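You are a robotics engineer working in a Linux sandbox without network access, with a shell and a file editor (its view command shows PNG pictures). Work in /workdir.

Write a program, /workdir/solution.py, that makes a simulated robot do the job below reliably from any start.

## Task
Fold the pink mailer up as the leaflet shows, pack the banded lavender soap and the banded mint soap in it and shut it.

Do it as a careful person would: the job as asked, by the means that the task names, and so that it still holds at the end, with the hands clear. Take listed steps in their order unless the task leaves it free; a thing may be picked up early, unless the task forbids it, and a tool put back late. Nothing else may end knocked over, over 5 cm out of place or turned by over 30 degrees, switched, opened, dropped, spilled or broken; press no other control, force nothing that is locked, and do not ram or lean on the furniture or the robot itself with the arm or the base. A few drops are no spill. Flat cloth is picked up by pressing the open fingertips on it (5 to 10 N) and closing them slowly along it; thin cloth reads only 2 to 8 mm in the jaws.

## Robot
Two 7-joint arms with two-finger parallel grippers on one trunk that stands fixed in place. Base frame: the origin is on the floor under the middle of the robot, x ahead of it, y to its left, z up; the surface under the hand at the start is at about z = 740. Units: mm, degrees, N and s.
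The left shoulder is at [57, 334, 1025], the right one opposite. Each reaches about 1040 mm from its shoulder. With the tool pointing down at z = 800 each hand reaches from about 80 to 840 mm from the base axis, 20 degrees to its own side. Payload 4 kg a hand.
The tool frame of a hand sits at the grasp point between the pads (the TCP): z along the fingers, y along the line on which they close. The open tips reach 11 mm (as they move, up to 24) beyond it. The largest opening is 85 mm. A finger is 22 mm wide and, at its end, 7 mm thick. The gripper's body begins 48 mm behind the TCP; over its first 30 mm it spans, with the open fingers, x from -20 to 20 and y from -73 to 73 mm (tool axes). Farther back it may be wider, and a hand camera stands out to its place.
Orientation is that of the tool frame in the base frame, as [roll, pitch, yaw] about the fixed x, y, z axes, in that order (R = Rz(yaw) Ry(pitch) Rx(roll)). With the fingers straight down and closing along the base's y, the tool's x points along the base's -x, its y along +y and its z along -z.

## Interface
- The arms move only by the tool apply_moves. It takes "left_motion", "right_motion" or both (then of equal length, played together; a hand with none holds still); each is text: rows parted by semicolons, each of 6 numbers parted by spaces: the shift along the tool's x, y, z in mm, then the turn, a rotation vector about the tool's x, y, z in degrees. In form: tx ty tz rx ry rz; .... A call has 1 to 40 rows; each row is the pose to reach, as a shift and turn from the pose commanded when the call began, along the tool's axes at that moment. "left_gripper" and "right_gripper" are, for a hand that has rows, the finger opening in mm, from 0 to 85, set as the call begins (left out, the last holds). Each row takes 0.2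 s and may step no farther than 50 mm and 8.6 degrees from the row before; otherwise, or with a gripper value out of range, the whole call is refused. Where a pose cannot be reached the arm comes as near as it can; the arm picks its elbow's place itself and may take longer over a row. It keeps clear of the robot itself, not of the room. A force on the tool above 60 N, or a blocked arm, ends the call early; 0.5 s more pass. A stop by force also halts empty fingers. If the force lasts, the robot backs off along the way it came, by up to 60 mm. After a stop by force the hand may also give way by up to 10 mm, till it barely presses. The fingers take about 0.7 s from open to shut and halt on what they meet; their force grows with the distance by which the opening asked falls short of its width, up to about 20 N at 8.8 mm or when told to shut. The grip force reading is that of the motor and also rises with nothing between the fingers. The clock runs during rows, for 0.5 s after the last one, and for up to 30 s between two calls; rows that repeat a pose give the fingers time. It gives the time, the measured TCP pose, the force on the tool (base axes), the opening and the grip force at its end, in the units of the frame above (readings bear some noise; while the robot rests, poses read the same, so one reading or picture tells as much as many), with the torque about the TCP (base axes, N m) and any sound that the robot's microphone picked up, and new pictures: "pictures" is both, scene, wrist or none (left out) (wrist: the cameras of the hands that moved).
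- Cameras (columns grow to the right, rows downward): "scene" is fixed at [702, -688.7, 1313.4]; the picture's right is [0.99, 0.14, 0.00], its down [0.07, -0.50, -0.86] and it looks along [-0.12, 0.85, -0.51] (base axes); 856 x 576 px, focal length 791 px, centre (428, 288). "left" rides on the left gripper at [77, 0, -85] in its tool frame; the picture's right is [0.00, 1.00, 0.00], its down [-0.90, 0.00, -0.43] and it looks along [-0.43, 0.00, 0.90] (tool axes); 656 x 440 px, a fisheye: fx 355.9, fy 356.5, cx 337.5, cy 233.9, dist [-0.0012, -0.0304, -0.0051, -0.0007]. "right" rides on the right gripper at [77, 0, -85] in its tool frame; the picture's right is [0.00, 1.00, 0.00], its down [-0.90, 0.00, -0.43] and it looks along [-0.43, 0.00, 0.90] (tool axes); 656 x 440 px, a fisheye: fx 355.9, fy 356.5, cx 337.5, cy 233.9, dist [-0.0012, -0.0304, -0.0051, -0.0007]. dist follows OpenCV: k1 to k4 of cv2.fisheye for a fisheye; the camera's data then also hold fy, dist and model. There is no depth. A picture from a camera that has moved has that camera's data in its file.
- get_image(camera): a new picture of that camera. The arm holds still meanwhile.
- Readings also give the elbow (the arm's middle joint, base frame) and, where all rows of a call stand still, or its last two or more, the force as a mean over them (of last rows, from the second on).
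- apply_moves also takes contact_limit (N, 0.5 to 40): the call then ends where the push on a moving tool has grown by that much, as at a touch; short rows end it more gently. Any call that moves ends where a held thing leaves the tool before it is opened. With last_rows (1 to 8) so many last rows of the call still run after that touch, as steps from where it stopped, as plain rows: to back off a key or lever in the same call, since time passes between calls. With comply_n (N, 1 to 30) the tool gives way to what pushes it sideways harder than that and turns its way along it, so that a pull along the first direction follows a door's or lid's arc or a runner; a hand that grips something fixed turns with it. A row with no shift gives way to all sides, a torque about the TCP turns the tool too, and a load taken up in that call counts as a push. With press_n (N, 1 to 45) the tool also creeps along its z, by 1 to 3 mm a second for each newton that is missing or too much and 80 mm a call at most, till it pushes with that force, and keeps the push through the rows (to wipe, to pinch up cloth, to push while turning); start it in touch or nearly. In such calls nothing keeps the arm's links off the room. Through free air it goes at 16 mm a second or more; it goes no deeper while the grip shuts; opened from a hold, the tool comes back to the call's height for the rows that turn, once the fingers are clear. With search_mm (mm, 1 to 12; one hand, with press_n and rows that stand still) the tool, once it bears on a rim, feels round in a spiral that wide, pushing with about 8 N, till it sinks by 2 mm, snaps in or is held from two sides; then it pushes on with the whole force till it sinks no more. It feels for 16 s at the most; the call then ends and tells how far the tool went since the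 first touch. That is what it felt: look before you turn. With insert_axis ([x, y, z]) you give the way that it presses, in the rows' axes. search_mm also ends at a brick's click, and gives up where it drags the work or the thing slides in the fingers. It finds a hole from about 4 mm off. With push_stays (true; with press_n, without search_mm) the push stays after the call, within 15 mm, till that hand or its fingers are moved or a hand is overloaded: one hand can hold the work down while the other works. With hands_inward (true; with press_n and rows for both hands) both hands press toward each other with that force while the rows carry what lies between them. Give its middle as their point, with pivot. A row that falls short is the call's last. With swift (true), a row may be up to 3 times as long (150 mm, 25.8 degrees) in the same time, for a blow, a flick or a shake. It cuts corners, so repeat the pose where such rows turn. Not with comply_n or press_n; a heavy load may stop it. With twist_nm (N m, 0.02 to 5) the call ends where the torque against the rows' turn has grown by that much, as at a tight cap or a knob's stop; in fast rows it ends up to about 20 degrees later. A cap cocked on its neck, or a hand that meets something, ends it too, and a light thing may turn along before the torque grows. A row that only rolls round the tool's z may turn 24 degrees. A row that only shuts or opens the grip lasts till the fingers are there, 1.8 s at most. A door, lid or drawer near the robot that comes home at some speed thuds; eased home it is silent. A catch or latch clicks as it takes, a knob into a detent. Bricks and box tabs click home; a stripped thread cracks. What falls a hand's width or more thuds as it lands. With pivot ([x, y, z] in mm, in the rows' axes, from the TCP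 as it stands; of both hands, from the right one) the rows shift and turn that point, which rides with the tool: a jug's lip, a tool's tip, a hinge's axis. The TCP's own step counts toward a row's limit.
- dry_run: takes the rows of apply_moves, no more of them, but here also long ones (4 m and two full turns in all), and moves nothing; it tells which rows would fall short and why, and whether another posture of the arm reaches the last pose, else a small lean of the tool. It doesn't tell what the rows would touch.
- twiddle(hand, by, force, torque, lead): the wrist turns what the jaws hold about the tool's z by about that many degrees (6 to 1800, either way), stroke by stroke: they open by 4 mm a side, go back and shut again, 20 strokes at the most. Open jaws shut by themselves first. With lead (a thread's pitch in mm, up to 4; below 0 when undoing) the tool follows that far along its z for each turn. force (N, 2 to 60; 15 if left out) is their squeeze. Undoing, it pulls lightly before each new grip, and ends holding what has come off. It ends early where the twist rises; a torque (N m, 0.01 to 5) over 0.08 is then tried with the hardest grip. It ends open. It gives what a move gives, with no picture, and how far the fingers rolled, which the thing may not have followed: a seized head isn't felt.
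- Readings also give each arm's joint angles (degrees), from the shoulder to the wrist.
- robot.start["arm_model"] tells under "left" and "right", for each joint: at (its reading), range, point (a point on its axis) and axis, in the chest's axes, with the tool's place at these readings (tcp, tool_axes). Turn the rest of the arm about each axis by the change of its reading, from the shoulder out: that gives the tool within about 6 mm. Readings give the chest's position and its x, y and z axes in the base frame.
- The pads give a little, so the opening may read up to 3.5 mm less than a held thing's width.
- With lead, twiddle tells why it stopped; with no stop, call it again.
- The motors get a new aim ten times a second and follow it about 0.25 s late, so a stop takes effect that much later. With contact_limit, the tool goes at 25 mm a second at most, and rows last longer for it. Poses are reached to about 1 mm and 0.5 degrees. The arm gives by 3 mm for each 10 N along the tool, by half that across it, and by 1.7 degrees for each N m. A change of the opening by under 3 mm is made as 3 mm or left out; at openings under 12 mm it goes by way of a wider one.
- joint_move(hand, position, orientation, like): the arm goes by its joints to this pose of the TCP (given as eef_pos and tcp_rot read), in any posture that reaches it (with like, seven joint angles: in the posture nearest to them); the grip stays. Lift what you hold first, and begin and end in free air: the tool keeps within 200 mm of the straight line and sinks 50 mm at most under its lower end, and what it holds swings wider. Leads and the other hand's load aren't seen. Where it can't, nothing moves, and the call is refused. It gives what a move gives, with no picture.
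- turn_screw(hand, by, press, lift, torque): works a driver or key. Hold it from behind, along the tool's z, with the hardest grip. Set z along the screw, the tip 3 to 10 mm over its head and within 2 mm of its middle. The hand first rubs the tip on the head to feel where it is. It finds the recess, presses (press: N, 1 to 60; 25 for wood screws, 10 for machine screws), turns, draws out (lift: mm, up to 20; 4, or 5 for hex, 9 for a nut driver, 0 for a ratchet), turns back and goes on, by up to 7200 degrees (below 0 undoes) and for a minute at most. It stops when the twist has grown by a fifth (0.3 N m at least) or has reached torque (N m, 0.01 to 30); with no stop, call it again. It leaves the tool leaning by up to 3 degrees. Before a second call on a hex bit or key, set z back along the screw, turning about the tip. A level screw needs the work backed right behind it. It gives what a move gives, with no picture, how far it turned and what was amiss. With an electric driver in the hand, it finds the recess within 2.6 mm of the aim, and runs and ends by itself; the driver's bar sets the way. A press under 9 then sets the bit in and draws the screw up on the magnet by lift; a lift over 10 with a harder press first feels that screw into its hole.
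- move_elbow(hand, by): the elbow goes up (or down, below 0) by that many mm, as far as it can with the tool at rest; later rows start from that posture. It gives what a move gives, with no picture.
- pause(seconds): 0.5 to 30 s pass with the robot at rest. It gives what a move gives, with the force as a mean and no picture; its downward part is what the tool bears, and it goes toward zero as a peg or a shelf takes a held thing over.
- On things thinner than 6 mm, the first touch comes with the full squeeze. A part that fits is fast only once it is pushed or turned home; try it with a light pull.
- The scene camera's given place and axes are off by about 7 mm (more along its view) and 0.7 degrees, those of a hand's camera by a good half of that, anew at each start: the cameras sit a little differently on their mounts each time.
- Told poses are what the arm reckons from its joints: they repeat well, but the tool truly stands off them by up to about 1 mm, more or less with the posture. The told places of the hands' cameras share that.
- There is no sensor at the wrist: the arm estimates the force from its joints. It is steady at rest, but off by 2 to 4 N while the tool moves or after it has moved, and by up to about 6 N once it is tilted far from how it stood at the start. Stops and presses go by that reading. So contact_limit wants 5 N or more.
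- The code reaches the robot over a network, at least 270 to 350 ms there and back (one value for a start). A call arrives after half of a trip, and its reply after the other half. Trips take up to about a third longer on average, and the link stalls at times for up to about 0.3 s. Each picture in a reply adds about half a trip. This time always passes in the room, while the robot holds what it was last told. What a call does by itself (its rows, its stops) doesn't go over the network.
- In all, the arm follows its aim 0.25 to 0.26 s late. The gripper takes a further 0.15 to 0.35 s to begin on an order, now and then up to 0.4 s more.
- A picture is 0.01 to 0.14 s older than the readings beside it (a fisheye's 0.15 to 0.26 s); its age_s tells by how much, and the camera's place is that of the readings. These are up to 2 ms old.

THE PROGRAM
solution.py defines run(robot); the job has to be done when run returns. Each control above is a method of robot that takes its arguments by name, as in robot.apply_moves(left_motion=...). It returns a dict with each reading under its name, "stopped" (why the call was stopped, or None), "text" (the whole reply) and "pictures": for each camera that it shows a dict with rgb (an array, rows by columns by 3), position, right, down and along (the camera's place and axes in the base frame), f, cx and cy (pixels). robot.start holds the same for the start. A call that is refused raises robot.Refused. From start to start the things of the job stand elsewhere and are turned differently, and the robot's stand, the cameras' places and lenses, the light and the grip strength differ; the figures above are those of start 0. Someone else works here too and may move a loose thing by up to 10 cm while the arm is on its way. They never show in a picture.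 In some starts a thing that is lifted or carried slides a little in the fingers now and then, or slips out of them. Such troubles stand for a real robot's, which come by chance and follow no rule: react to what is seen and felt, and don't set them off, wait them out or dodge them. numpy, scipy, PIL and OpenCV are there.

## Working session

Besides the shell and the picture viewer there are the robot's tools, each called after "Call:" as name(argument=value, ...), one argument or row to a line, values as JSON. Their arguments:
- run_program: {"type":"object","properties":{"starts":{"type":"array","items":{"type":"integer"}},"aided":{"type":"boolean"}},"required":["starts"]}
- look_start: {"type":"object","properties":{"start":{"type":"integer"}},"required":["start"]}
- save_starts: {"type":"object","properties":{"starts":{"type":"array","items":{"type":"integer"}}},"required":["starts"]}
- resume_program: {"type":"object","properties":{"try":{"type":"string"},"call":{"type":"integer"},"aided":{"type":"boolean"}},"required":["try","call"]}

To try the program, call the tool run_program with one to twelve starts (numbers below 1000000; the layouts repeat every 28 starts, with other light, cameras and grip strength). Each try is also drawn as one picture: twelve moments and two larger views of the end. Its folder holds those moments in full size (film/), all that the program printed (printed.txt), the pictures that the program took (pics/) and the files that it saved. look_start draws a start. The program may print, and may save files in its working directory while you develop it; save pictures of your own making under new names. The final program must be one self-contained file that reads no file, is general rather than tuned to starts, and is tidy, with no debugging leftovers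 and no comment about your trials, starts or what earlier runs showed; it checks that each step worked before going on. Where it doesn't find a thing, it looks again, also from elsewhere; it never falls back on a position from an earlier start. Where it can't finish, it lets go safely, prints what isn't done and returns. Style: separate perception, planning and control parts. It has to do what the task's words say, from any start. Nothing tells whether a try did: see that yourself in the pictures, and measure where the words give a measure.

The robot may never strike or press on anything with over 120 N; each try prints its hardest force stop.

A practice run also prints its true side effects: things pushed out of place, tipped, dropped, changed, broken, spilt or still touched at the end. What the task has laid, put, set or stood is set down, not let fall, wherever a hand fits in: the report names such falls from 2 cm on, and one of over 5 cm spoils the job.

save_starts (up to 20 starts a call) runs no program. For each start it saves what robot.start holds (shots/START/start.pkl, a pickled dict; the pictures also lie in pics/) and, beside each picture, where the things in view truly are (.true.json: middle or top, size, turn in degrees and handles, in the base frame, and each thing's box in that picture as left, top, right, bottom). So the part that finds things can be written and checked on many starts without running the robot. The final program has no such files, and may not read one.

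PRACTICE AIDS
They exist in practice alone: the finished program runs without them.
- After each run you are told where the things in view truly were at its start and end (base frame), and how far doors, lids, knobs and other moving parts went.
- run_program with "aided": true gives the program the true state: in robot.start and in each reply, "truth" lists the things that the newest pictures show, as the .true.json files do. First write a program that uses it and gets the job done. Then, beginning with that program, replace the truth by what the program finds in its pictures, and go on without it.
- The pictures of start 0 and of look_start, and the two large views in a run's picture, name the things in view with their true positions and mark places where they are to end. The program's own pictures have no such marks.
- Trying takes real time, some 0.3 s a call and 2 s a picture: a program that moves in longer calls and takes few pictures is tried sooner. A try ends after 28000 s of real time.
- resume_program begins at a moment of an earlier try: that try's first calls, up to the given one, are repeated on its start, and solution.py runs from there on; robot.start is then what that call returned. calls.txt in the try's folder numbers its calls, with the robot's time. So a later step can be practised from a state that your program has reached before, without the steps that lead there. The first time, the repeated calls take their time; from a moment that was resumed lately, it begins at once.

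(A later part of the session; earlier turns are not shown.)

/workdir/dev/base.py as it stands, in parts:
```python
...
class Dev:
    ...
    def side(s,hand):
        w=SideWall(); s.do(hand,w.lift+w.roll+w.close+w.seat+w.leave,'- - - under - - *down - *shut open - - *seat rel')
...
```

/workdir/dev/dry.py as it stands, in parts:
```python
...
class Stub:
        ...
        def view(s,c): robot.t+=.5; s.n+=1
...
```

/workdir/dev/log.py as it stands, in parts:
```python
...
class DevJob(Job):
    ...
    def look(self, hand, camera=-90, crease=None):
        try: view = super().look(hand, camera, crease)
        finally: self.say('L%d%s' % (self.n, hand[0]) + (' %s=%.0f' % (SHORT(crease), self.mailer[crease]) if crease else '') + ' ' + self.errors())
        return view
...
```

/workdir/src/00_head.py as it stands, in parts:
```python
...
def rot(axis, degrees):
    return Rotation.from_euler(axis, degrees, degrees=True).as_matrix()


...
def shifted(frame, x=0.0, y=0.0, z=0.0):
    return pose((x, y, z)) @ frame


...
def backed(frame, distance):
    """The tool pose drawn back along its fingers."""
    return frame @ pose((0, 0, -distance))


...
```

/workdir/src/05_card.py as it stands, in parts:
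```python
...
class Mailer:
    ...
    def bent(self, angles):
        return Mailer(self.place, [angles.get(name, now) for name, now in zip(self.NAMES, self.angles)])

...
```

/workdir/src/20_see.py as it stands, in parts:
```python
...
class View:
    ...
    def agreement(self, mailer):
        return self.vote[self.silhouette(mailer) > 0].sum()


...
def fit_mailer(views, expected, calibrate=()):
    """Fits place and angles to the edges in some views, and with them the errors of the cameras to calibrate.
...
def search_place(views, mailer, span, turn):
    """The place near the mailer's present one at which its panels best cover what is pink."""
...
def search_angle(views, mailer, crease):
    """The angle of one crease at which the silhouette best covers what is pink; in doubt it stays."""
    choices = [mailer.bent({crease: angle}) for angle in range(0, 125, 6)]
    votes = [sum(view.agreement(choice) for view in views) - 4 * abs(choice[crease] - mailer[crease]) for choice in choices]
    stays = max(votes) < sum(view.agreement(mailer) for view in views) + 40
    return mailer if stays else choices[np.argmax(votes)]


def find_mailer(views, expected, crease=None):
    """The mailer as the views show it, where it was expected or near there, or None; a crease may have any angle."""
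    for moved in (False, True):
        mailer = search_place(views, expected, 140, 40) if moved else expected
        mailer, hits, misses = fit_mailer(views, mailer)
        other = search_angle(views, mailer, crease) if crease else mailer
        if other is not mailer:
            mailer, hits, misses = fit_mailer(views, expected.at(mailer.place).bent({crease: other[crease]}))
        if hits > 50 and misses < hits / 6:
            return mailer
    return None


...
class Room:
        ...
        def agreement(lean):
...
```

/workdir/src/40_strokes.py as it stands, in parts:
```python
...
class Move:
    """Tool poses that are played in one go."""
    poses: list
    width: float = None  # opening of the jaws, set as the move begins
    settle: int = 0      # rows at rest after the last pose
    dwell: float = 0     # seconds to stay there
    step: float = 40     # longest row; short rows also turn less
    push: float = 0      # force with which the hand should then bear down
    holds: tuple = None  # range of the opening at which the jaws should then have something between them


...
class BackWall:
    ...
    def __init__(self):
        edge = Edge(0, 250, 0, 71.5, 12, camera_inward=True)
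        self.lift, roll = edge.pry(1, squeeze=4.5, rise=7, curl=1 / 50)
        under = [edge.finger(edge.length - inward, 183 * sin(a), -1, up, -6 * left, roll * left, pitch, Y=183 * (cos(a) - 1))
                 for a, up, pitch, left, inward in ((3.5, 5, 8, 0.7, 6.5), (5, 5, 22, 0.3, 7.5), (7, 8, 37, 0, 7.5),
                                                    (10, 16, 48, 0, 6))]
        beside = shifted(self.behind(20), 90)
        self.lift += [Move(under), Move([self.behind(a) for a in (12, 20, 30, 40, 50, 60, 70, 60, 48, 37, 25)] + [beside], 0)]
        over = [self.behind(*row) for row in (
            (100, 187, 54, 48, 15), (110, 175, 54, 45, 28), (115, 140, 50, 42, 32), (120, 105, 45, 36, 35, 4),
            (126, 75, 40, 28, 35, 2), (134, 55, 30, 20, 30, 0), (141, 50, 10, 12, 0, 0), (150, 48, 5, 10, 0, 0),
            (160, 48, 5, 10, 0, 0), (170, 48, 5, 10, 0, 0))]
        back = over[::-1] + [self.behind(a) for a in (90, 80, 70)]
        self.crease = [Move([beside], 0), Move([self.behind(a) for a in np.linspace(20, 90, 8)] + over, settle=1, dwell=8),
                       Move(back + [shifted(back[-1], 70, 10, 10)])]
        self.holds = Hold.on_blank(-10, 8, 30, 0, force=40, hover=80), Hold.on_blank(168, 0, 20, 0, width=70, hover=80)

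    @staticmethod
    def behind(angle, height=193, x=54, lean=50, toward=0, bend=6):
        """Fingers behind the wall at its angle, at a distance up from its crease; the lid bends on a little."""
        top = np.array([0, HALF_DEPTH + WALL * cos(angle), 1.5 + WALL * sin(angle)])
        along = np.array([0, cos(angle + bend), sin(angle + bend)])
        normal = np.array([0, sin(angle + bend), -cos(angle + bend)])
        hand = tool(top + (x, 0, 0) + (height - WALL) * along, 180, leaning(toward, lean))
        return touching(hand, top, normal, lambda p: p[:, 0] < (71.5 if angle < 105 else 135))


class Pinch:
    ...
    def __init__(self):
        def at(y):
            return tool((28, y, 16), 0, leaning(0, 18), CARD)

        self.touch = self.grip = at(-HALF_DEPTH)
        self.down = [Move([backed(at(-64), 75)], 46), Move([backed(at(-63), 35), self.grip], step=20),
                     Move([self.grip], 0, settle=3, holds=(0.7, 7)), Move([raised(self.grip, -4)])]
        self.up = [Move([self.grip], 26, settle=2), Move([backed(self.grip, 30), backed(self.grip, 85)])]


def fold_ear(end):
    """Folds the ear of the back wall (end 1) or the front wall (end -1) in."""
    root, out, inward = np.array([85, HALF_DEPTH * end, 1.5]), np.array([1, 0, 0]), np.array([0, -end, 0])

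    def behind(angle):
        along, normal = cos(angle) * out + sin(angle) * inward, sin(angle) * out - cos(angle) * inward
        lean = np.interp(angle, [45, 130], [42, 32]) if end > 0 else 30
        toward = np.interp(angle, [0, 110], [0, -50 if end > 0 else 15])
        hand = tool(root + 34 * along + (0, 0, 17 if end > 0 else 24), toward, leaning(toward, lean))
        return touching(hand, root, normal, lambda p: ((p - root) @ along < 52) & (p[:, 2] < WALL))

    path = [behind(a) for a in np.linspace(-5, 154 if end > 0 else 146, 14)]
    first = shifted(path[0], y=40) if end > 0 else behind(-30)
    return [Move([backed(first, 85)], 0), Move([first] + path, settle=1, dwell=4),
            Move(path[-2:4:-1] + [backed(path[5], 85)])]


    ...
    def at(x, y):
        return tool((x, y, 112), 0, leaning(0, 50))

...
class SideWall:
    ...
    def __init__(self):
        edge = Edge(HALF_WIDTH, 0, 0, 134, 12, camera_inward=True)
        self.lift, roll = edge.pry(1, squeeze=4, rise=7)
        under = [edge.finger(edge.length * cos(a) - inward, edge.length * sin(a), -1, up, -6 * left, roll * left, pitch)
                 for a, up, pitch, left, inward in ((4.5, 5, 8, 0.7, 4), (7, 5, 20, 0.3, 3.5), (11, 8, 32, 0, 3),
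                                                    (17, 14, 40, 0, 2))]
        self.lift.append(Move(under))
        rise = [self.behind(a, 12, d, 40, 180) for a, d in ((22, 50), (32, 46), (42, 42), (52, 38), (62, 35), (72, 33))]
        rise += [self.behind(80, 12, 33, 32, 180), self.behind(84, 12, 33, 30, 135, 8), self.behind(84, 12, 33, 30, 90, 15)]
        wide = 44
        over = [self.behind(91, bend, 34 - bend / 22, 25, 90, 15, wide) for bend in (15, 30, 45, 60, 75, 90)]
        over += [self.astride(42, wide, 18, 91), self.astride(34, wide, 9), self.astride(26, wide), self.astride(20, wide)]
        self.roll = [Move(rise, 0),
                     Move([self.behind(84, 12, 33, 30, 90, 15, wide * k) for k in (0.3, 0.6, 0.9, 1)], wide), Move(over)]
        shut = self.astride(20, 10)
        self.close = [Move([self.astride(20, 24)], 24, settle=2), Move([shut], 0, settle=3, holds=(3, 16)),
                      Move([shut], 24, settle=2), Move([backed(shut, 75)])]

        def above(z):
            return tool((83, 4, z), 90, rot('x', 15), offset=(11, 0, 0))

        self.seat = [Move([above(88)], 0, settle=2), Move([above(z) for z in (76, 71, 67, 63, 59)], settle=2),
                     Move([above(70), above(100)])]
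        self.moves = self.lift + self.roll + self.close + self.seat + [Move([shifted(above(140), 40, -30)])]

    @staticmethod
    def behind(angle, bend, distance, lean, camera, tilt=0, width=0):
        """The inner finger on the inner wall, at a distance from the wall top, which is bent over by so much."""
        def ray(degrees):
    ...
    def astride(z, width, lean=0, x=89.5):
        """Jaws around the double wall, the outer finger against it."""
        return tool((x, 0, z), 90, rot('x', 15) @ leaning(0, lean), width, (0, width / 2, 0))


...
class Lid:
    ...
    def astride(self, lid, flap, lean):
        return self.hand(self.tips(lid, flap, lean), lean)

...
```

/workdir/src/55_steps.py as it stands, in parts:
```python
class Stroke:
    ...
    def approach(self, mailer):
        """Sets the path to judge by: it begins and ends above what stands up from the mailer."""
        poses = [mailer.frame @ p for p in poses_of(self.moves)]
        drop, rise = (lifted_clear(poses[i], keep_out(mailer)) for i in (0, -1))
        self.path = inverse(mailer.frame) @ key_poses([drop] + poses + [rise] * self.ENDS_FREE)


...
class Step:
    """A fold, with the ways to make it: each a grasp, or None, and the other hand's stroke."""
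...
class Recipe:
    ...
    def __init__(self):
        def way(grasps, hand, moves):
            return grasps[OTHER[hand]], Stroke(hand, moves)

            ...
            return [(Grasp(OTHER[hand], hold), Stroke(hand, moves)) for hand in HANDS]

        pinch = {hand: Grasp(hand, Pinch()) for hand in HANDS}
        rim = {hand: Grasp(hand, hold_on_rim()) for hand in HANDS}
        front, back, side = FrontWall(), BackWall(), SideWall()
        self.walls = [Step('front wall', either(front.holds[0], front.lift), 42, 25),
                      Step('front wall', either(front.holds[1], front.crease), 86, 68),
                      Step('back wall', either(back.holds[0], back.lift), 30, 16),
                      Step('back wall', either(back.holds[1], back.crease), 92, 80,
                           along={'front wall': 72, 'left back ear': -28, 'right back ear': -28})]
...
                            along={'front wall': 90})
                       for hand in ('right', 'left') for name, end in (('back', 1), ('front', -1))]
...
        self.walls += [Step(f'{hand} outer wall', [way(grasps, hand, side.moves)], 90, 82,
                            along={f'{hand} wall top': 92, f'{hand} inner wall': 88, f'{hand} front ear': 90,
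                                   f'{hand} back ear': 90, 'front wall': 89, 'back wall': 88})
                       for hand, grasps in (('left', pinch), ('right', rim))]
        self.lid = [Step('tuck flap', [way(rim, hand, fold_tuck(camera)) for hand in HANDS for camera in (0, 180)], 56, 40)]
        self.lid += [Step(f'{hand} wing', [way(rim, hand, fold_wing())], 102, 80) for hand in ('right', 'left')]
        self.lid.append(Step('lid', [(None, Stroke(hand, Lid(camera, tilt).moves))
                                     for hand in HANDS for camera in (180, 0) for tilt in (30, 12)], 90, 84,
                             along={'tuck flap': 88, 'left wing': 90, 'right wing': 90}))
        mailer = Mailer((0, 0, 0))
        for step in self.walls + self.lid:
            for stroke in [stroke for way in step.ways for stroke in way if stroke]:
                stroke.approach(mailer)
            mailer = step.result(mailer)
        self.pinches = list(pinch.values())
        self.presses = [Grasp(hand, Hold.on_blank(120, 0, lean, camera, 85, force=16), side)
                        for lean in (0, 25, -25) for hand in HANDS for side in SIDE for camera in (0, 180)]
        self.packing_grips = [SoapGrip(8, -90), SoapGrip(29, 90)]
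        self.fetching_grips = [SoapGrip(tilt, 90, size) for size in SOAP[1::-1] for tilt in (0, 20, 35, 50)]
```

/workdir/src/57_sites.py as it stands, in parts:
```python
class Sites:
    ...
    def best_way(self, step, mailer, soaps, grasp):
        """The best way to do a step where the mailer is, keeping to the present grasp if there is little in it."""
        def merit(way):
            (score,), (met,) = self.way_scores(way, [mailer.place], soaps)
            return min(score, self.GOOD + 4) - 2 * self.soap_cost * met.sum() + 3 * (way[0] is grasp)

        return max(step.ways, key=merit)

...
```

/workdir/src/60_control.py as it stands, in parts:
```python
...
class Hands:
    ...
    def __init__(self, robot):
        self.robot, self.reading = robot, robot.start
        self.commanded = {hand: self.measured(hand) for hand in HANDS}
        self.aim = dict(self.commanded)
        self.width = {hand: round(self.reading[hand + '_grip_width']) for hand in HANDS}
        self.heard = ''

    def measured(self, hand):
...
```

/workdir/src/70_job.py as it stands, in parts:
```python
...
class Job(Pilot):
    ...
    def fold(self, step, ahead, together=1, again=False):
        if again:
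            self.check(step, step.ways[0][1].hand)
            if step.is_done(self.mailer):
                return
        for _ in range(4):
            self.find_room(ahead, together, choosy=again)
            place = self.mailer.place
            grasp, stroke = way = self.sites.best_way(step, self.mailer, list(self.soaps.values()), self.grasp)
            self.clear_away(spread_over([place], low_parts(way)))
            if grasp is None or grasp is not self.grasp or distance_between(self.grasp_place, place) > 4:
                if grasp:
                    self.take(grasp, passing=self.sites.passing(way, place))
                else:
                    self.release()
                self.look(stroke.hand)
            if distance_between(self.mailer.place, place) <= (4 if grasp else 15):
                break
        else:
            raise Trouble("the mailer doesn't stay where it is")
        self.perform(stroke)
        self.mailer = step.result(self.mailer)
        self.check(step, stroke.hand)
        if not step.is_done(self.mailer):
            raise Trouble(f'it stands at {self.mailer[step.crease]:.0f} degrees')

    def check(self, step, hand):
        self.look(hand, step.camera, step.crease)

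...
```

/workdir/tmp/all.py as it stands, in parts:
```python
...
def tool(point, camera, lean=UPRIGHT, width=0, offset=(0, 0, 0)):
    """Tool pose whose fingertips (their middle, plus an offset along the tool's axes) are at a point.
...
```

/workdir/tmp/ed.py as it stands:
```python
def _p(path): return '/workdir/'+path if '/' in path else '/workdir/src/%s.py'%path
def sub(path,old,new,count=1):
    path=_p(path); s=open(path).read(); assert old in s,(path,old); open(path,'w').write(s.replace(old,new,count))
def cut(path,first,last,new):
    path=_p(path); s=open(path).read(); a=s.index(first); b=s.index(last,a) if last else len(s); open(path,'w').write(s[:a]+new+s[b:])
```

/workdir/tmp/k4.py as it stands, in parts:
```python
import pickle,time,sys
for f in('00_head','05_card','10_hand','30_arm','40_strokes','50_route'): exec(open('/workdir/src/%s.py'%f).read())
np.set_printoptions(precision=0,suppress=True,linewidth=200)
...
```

```bash
cd /workdir && cat > tmp/e.py <<'E'
exec(open('/workdir/tmp/ed.py').read())
sub('40_strokes','(160, 48, 5, 10, 0, 0), (170, 48, 5, 10, 0, 0))]','(160, 48, 5, 10, 0, 0), (175, 48, 5, 10, 0, 0))]')
sub('40_strokes','settle=1, dwell=8)','settle=1, dwell=18)')
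sub('40_strokes','[Move([backed(at(-64), 75)], 46), Move([backed(at(-63), 35), self.grip], step=20),','[Move([backed(at(-67), 75)], 54), Move([backed(at(-66), 35), self.grip], step=20),')
sub('40_strokes','y=40) if end','y=46) if end')
sub('40_strokes','''    holds: tuple = None ''','''    clicks: int = 0      # the move is left out once so many clicks have been heard
    holds: tuple = None ''')
cut('40_strokes','''        wide = 44
''','''    @staticmethod
    def behind(angle, bend, distance''','''        wide = 44
        over = [self.behind(91, bend, 34 - bend / 22, 25, 90, 15, wide) for bend in (15, 30, 45, 60, 75, 90)]
        over_again = [self.behind(a, 105, 30, 25, 90, 15, wide) for a in np.linspace(35, 91, 8)]
        down = [self.astride(42, wide, 18, 91), self.astride(34, wide, 9), self.astride(26, wide), self.astride(20, wide)]
        shut = self.astride(20, 10)
        close = [Move(down), Move([self.astride(20, 24)], 24, settle=2), Move([shut], 0, settle=3, holds=(3, 16)),
                 Move([shut], 24, settle=2), Move([backed(shut, 75)]), Move([self.above(0, 88)], 0, settle=2)]
        for y in (4, -26, 24):
            close.append(Move([self.above(y, z) for z in (88, 76, 71, 67, 63, 59, 59, 59, 70, 88)], clicks=2))
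        close.append(Move([self.above(0, 100), shifted(self.above(0, 140), 40, -30)]))
        opening = [self.behind(84, 12, 33, 30, 90, 15, wide * k) for k in (0.3, 0.6, 0.9, 1)]
        self.moves = self.lift + [Move(rise, 0), Move(opening, wide), Move(over)] + close
        self.moves_if_sprung = [Move([backed(over_again[0], 70)], wide), Move(over_again)] + close

    @staticmethod
    def above(y, z):
        return tool((83, y, z), 90, rot('x', 15), offset=(11, 0, 0))

''')
sub('60_control','''        self.heard = ''
''','''        self.clicks = 0
''')
sub('60_control','''self.heard += self.reading.get('heard') or \'\'''','''self.clicks += (self.reading.get('heard') or '').count('click')''')
sub('60_control','''        for move in moves:
            self.move(''','''        self.clicks = 0
        for move in moves:
            if 0 < move.clicks <= self.clicks:
                continue
            self.move(''')
# perception with variants
cut('20_see','def search_angle','def find_blank','''def search_angle(views, mailer, crease, variants):
    """The angle of one crease, and the variant of some others, at which the silhouette best covers what is pink.

    In doubt the mailer stays as it is.
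    """
    choices = [mailer.bent({**variant, crease: angle}) for variant in variants for angle in range(0, 125, 6)]
    votes = [sum(view.agreement(choice) for view in views) - 4 * abs(choice[crease] - mailer[crease]) for choice in choices]
    stays = max(votes) < sum(view.agreement(mailer) for view in views) + 40
    return mailer if stays else choices[np.argmax(votes)]


def find_mailer(views, expected, crease=None, variants=({},)):
    """The mailer as the views show it, where it was expected or near there, or None; a crease may have any angle."""
    for moved in (False, True):
        assumed = search_place(views, expected, 140, 40) if moved else expected
        mailer, hits, misses = fit_mailer(views, assumed)
        other = search_angle(views, mailer, crease, variants) if crease else mailer
        if other is not mailer:
            assumed = assumed.bent({name: other[name] for name in (crease, *variants[0])})
            mailer, hits, misses = fit_mailer(views, assumed.at(mailer.place))
        if hits > 50 and misses < hits / 6:
            return assumed.at(mailer.place).bent({crease: mailer[crease]} if crease else {})
    return None


''')
sub('65_pilot','def look(self, hand, camera=-90, crease=None):','def look(self, hand, camera=-90, crease=None, variants=({},)):')
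sub('65_pilot','find_mailer(views, self.mailer, crease)','find_mailer(views, self.mailer, crease, variants)')
sub('65_pilot','''self.mailer = self.mailer.at(mailer.place).bent({crease: mailer[crease]} if crease else {})''','self.mailer = mailer')
sub('dev/log.py','''def look(self, hand, camera=-90, crease=None):
        try: view = super().look(hand, camera, crease)''','''def look(self, hand, camera=-90, crease=None, variants=({},)):
        try: view = super().look(hand, camera, crease, variants)''')
sub('55_steps','''    along: dict = field(default_factory=dict)  # other creases that are set with it

    def is_done(self, mailer):
        return mailer[self.crease] >= self.least
''','''    along: dict = field(default_factory=dict)   # other creases that are set with it
    before: dict = field(default_factory=dict)  # and their angles till then
    remedy: 'Step' = None                       # what to do if it has sprung open again

    def is_done(self, mailer):
        return mailer[self.crease] >= self.least

    @property
    def variants(self):
        """How the other creases may stand after a try."""
        sprung = [{**self.along, **self.remedy.before}] if self.remedy else []
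        return [self.along] + [self.before] * bool(self.along) + sprung

    def fitted_to(self, mailer):
        sprung = self.remedy and all(abs(mailer[name] - angle) < 10 for name, angle in self.remedy.before.items())
        return self.remedy if sprung else self
''')
cut('55_steps','''        self.walls += [Step(f'{hand} outer wall\'''','''        self.lid = [''','''        for hand, grasps in (('left', pinch), ('right', rim)):
            step = Step(f'{hand} outer wall', [way(grasps, hand, side.moves)], 90, 82,
                        along={f'{hand} wall top': 92, f'{hand} inner wall': 88, f'{hand} front ear': 90,
                               f'{hand} back ear': 90, 'front wall': 89, 'back wall': 88})
            step.remedy = replace(step, ways=[way(grasps, hand, side.moves_if_sprung)],
                                  before={f'{hand} wall top': 38, f'{hand} inner wall': 65})
            self.walls.append(step)
''')
sub('55_steps','''            for stroke in [stroke for way in step.ways for stroke in way if stroke]:
                stroke.approach(mailer)
''','''            step.before = {name: mailer[name] for name in step.along}
            for stroke in [stroke for way in step.ways for stroke in way if stroke]:
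                stroke.approach(mailer)
''')
sub('55_steps',"'front wall': 72, 'left back ear': -28, 'right back ear': -28","'front wall': 67, 'left back ear': -32, 'right back ear': -32")
sub('55_steps',"back.crease), 92, 80","back.crease), 95, 86")
sub('70_job','''                return
        for _ in range(4):
            self.find_room''','''                return
        ways = step.fitted_to(self.mailer)
        ahead = [ways] + ahead[1:]
        for _ in range(4):
            self.find_room''')
sub('70_job','self.sites.best_way(step, ','self.sites.best_way(ahead[0], ')
sub('70_job','''        ways = step.fitted_to(self.mailer)
        ahead = [ways] + ahead[1:]
''','''        ahead = [step.fitted_to(self.mailer)] + ahead[1:]
''')
sub('70_job','self.look(hand, step.camera, step.crease)','self.look(hand, step.camera, step.crease, step.variants)')
E
python tmp/e.py && grep -n "self.lift" src/40_strokes.py | head -20; cat dev/dry.py | head -70
```

```text
92:        self.lift, roll = edge.pry(-1, squeeze=8, rise=8, curl=1 / 130)
96:        self.lift.append(Move(path + [edge.push(a) for a in np.linspace(88, 30, 5)] + [edge.finger(66, 70)]))
112:        self.lift, roll = edge.pry(1, squeeze=4.5, rise=7, curl=1 / 50)
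117:        self.lift += [Move(under), Move([self.behind(a) for a in (12, 20, 30, 40, 50, 60, 70, 60, 48, 37, 25)] + [beside], 0)]
181:        self.lift, roll = edge.pry(1, squeeze=4, rise=7)
185:        self.lift.append(Move(under))
199:        self.moves = self.lift + [Move(rise, 0), Move(opening, wide), Move(over)] + close
"""Whole job, kinematics only. usage: dry.py [-v] start..."""
import os,re; os.environ['OMP_NUM_THREADS']=os.environ['OPENBLAS_NUM_THREADS']='1'
exec(open('/workdir/tmp/env.py').read())
exec(compile(open('/workdir/dev/log.py').read(),'log.py','exec'))
OFFLINE=True
class Stub:
    class Refused(Exception): pass
    def __init__(s,S):
        s.A={h:Arm(S,h) for h in HANDS}; s.q={h:np.array(S[h+'_joint angles']) for h in HANDS}; s.cmd={h:s.A[h].forward(s.q[h][None])[0][0] for h in HANDS}
        s.t=0; s.w={h:85 for h in HANDS}; s.start={**S,**s.reply()}; s.job=None; s.seen={}
    def reply(s,text=''):
        o={'time_s':s.t,'stopped':None,'text':text}
        for h in HANDS: o.update({h+'_eef_pos':s.cmd[h][:3,3],h+'_tcp_rot':roll_pitch_yaw(s.cmd[h][:3,:3]),h+'_joint angles':s.q[h].copy(),h+'_grip_width':s.w[h]})
        return o
    def check(s,h,C):
        A=s.A[h]; B=A.balls(C); O=s.A[OTHER[h]].balls(s.q[OTHER[h]]); J=s.job
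        lim=np.minimum(C-A.low,A.high-C).min(0); j=lim.argmin()
        for k,v,th in (('j%d'%(j+1),lim[j],6),('mg',A.margin(C).min(),3),('arms',arm_clearance(B,O,not J.holds(OTHER[h])).min(),5),('room',J.planner.room.clearance(B,RADII).min(),0),('trunk',trunk_clearance(B).min(),5)):
            if v<th: J.say('!%d%s:%s=%.0f'%(J.n,h[0],k,v)); J.bad.append(v)
    def apply_moves(s,contact_limit=None,**kw):
        text=''
        for h in HANDS:
            if kw.get(h+'_motion'):
                v=np.array([r.split() for r in kw[h+'_motion'].split(';')],float); rows=np.array([s.cmd[h]@pose(r[:3],from_rotvec(r[3:])) for r in v])
                (C,),(sh,)=s.A[h].follow(s.q[h][None],rows[None]); s.q[h]=C[-1]; s.cmd[h]=rows[-1]; s.check(h,C)
                if sh>3: s.job.say('!short%.0f'%sh); s.job.bad.append(-sh)
        s.t+=len(rows)*.2+.85; return s.reply(text)
    def joint_move(s,hand,position,orientation,like):
        like=np.array(like); s.t+=abs(like-s.q[hand]).max()/20+1.3; s.check(hand,np.linspace(s.q[hand],like,20)); s.q[hand]=like; s.cmd[hand]=pose(position,rot('xyz',orientation)); return s.reply()
    def pause(s,seconds): s.t+=seconds+.3; return s.reply()
play0=Hands.play
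Hands.play=lambda s,h,moves,F,carrying=False: play0(s,h,[replace(m,holds=None,push=0) for m in moves],F,carrying)
def dry(st,seed=0):
    S,T,R,m,soaps=setup(st); t=T['pink mailer']; robot=Stub(start(st)); rng=np.random.default_rng(seed+st); g=globals()
    class J(DevJob):
        bad=[]; kick=np.zeros(3); slides=0
        def survey(s): s.mailer=Mailer((*t['centre'][:2],t['yaw'])); s.planner.room=R; s.soaps=dict(zip(SOAPS,soaps)); s.laid={}
        def view(s,c): robot.t+=.5; s.n+=1
        def perform(s,stroke,*a,**k):
            super().perform(stroke,*a,**k)
            if not isinstance(stroke,Grasp) and s.mailer['right back ear']<10: s.kick=rng.normal(0,1,3)*(2,2,3)
        def slide(s,*a): s.slides+=1; super().slide(*a)
        def put_down(s,pick,laid,o):
            super().put_down(pick,laid,o)
            if np.linalg.norm(laid[:2,3]-s.mailer.place[:2])<70: s.laid[pick.name]=np.array([40*SIDE[pick.half],0])
        def say(s,text):
            if '-v' in sys.argv or text[0] in '!' or text.startswith(('rt','slide','pick')): super().say(text)
        def flush(s):
            if '-v' in sys.argv: super().flush()
    job=robot.job=J(robot)
    def fm(views,expected,*a,**k):
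        m=expected.at(expected.place+job.kick); job.kick=np.zeros(3); return m
    g['find_mailer']=fm; g['locate_soap']=lambda v,name,room,near=None: near if near is not None else dict(zip(SOAPS,soaps))[name]
    g['soap_in_box']=lambda v,name,m: job.laid.get(name)
    t0=time.time()
    import io,contextlib; out=io.StringIO()
    with contextlib.redirect_stdout(sys.stdout if '-v' in sys.argv else out):
        try: job.run()
        except Exception: print(traceback.format_exc()[-900:])
    text=out.getvalue().replace('The mailer is folded, packed and shut.\n','ok').replace('\n',' / ')
    print('== %d %s sim %.0f cpu %.0f jm %s: %s %s'%(st,m.place.round(),robot.t,time.time()-t0,job.spent.get('joint_move'),re.sub(r' sc14| w85| s50|(?<=pick)( )','',' '.join(job.line)).replace('pickl l t8 ','').replace('pickm r t8 ','').replace('slide','').replace('. ',' ').replace('.]',']').replace('[ ','[').replace('  ',' '),text),flush=True)
if __name__=='__main__':
    for st in [a for a in sys.argv[1:] if a[0]!='-']: dry(int(st))
```

```bash
cd /workdir && ls && wc -l src/*.py dev/*.py && cat mk && cat src/55_steps.py
```

```text
dev
keep
m
mk
pics
runs
shots
solution.py
src
start0
tmp
   138 src/00_head.py
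    96 src/05_card.py
    34 src/10_hand.py
   361 src/20_see.py
   109 src/30_arm.py
   338 src/40_strokes.py
   174 src/50_route.py
   112 src/55_steps.py
   216 src/57_sites.py
   112 src/60_control.py
   151 src/65_pilot.py
   212 src/70_job.py
    58 dev/base.py
    63 dev/dry.py
    18 dev/e1.py
    32 dev/e2.py
    42 dev/e3.py
    16 dev/e4.py
    29 dev/e5.py
     3 dev/e6.py
     3 dev/e6s.py
    19 dev/kin.py
    43 dev/klib.py
   126 dev/log.py
     1 dev/model.py
    18 dev/mont.py
    23 dev/p1.py
   189 dev/sim.py
   172 dev/steps.py
    10 dev/tr.py
    15 dev/try.py
    42 dev/whole.py
    98 dev/xlib.py
    72 dev/ylib.py
  3145 total
#!/usr/bin/env python
"""mk [state.pkl] [experiment.py]"""
import sys,glob,zlib,base64
s=''.join(open(f).read() for f in sorted(glob.glob('/workdir/src/*.py'))+['/workdir/dev/log.py'])
for a in sys.argv[1:]: s+='\nSTATE=%r\n'%base64.b64encode(zlib.compress(open(a,'rb').read())).decode() if a.endswith('.pkl') else '\n'+open(a).read()
open('/workdir/solution.py','w').write(s)


class Stroke:
    """Moves of one hand in the frame of the thing that it works on, with what is needed to judge them."""

    ENDS_FREE = True

    def __init__(self, hand, moves, side=None):
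        self.hand, self.moves = hand, on_side(side or hand, moves)
        self.approach(Mailer((0, 0, 0)))
        balls, width = [], 0
        for move in self.moves:
            width = width if move.width is None else move.width
            body = np.vstack([np.pad(finger_outline(width)[::11], ((0, 0), (0, 1))), HAND_BALLS[4:]])
            balls += [np.c_[apply(p, body[:, :3]), body[:, 3]] for p in move.poses]
        balls = np.vstack(balls)
        self.low = np.unique(np.round(balls[balls[:, 2] - balls[:, 3] < 35] / 5), axis=0) * 5

    def approach(self, mailer):
        """Sets the path to judge by: it begins and ends above what stands up from the mailer."""
        poses = [mailer.frame @ p for p in poses_of(self.moves)]
        drop, rise = (lifted_clear(poses[i], keep_out(mailer)) for i in (0, -1))
        self.path = inverse(mailer.frame) @ key_poses([drop] + poses + [rise] * self.ENDS_FREE)


class Grasp(Stroke):
    """A hold on the mailer by one of the hands."""

    ENDS_FREE = False

    def __init__(self, hand, hold, side=None):
        super().__init__(hand, hold.down, side)
        self.release = on_side(side or hand, hold.up)
        touch, self.grip = on_side(side or hand, [Move([hold.touch, hold.grip])])[0].poses
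        width = [move.width for move in hold.down if move.width is not None][-1]
        self.feet = apply(touch, [(0, y * width / 2, fingertip_reach(width)) for y in (-1, 1)])


@dataclass
class Step:
    """A fold, with the ways to make it: each a grasp, or None, and the other hand's stroke."""
    crease: str
    ways: list
    angle: float         # at which the crease should come to rest
    least: float         # and the least that will do
    camera: float = -90  # bearing, in the mailer's frame, from which that is best seen
    along: dict = field(default_factory=dict)   # other creases that are set with it
    before: dict = field(default_factory=dict)  # and their angles till then
    remedy: 'Step' = None                       # what to do if it has sprung open again

    def is_done(self, mailer):
        return mailer[self.crease] >= self.least

    @property
    def variants(self):
        """How the other creases may stand after a try."""
        sprung = [{**self.along, **self.remedy.before}] if self.remedy else []
        return [self.along] + [self.before] * bool(self.along) + sprung

    def fitted_to(self, mailer):
        sprung = self.remedy and all(abs(mailer[name] - angle) < 10 for name, angle in self.remedy.before.items())
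        return self.remedy if sprung else self

    def result(self, mailer):
        return mailer.bent({**self.along, self.crease: self.angle})


class Recipe:
    """The steps of the leaflet in their order, the grasps to slide the mailer by, and the grips for a soap."""

    def __init__(self):
        def way(grasps, hand, moves):
            return grasps[OTHER[hand]], Stroke(hand, moves)

        def either(hold, moves):
            return [(Grasp(OTHER[hand], hold), Stroke(hand, moves)) for hand in HANDS]

        pinch = {hand: Grasp(hand, Pinch()) for hand in HANDS}
        rim = {hand: Grasp(hand, hold_on_rim()) for hand in HANDS}
        front, back, side = FrontWall(), BackWall(), SideWall()
        self.walls = [Step('front wall', either(front.holds[0], front.lift), 42, 25),
                      Step('front wall', either(front.holds[1], front.crease), 86, 68),
                      Step('back wall', either(back.holds[0], back.lift), 30, 16),
                      Step('back wall', either(back.holds[1], back.crease), 95, 86,
                           along={'front wall': 67, 'left back ear': -32, 'right back ear': -32})]
        self.walls += [Step(f'{hand} {name} ear', [way(pinch, hand, fold_ear(end))], 82, 55, -90 * end,
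                            along={'front wall': 90})
                       for hand in ('right', 'left') for name, end in (('back', 1), ('front', -1))]
        self.walls.append(Step('back wall', [way(pinch, 'left', right_back_wall())], 91, 84))
        for hand, grasps in (('left', pinch), ('right', rim)):
            step = Step(f'{hand} outer wall', [way(grasps, hand, side.moves)], 90, 82,
                        along={f'{hand} wall top': 92, f'{hand} inner wall': 88, f'{hand} front ear': 90,
                               f'{hand} back ear': 90, 'front wall': 89, 'back wall': 88})
            step.remedy = replace(step, ways=[way(grasps, hand, side.moves_if_sprung)],
                                  before={f'{hand} wall top': 38, f'{hand} inner wall': 65})
            self.walls.append(step)
        self.lid = [Step('tuck flap', [way(rim, hand, fold_tuck(camera)) for hand in HANDS for camera in (0, 180)], 56, 40)]
        self.lid += [Step(f'{hand} wing', [way(rim, hand, fold_wing())], 102, 80) for hand in ('right', 'left')]
        self.lid.append(Step('lid', [(None, Stroke(hand, Lid(camera, tilt).moves))
                                     for hand in HANDS for camera in (180, 0) for tilt in (30, 12)], 90, 84,
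                             along={'tuck flap': 88, 'left wing': 90, 'right wing': 90}))
        mailer = Mailer((0, 0, 0))
        for step in self.walls + self.lid:
            step.before = {name: mailer[name] for name in step.along}
            for stroke in [stroke for way in step.ways for stroke in way if stroke]:
                stroke.approach(mailer)
            mailer = step.result(mailer)
        self.pinches = list(pinch.values())
        self.presses = [Grasp(hand, Hold.on_blank(120, 0, lean, camera, 85, force=16), side)
                        for lean in (0, 25, -25) for hand in HANDS for side in SIDE for camera in (0, 180)]
        self.packing_grips = [SoapGrip(8, -90), SoapGrip(29, 90)]
        self.fetching_grips = [SoapGrip(tilt, 90, size) for size in SOAP[1::-1] for tilt in (0, 20, 35, 50)]
```

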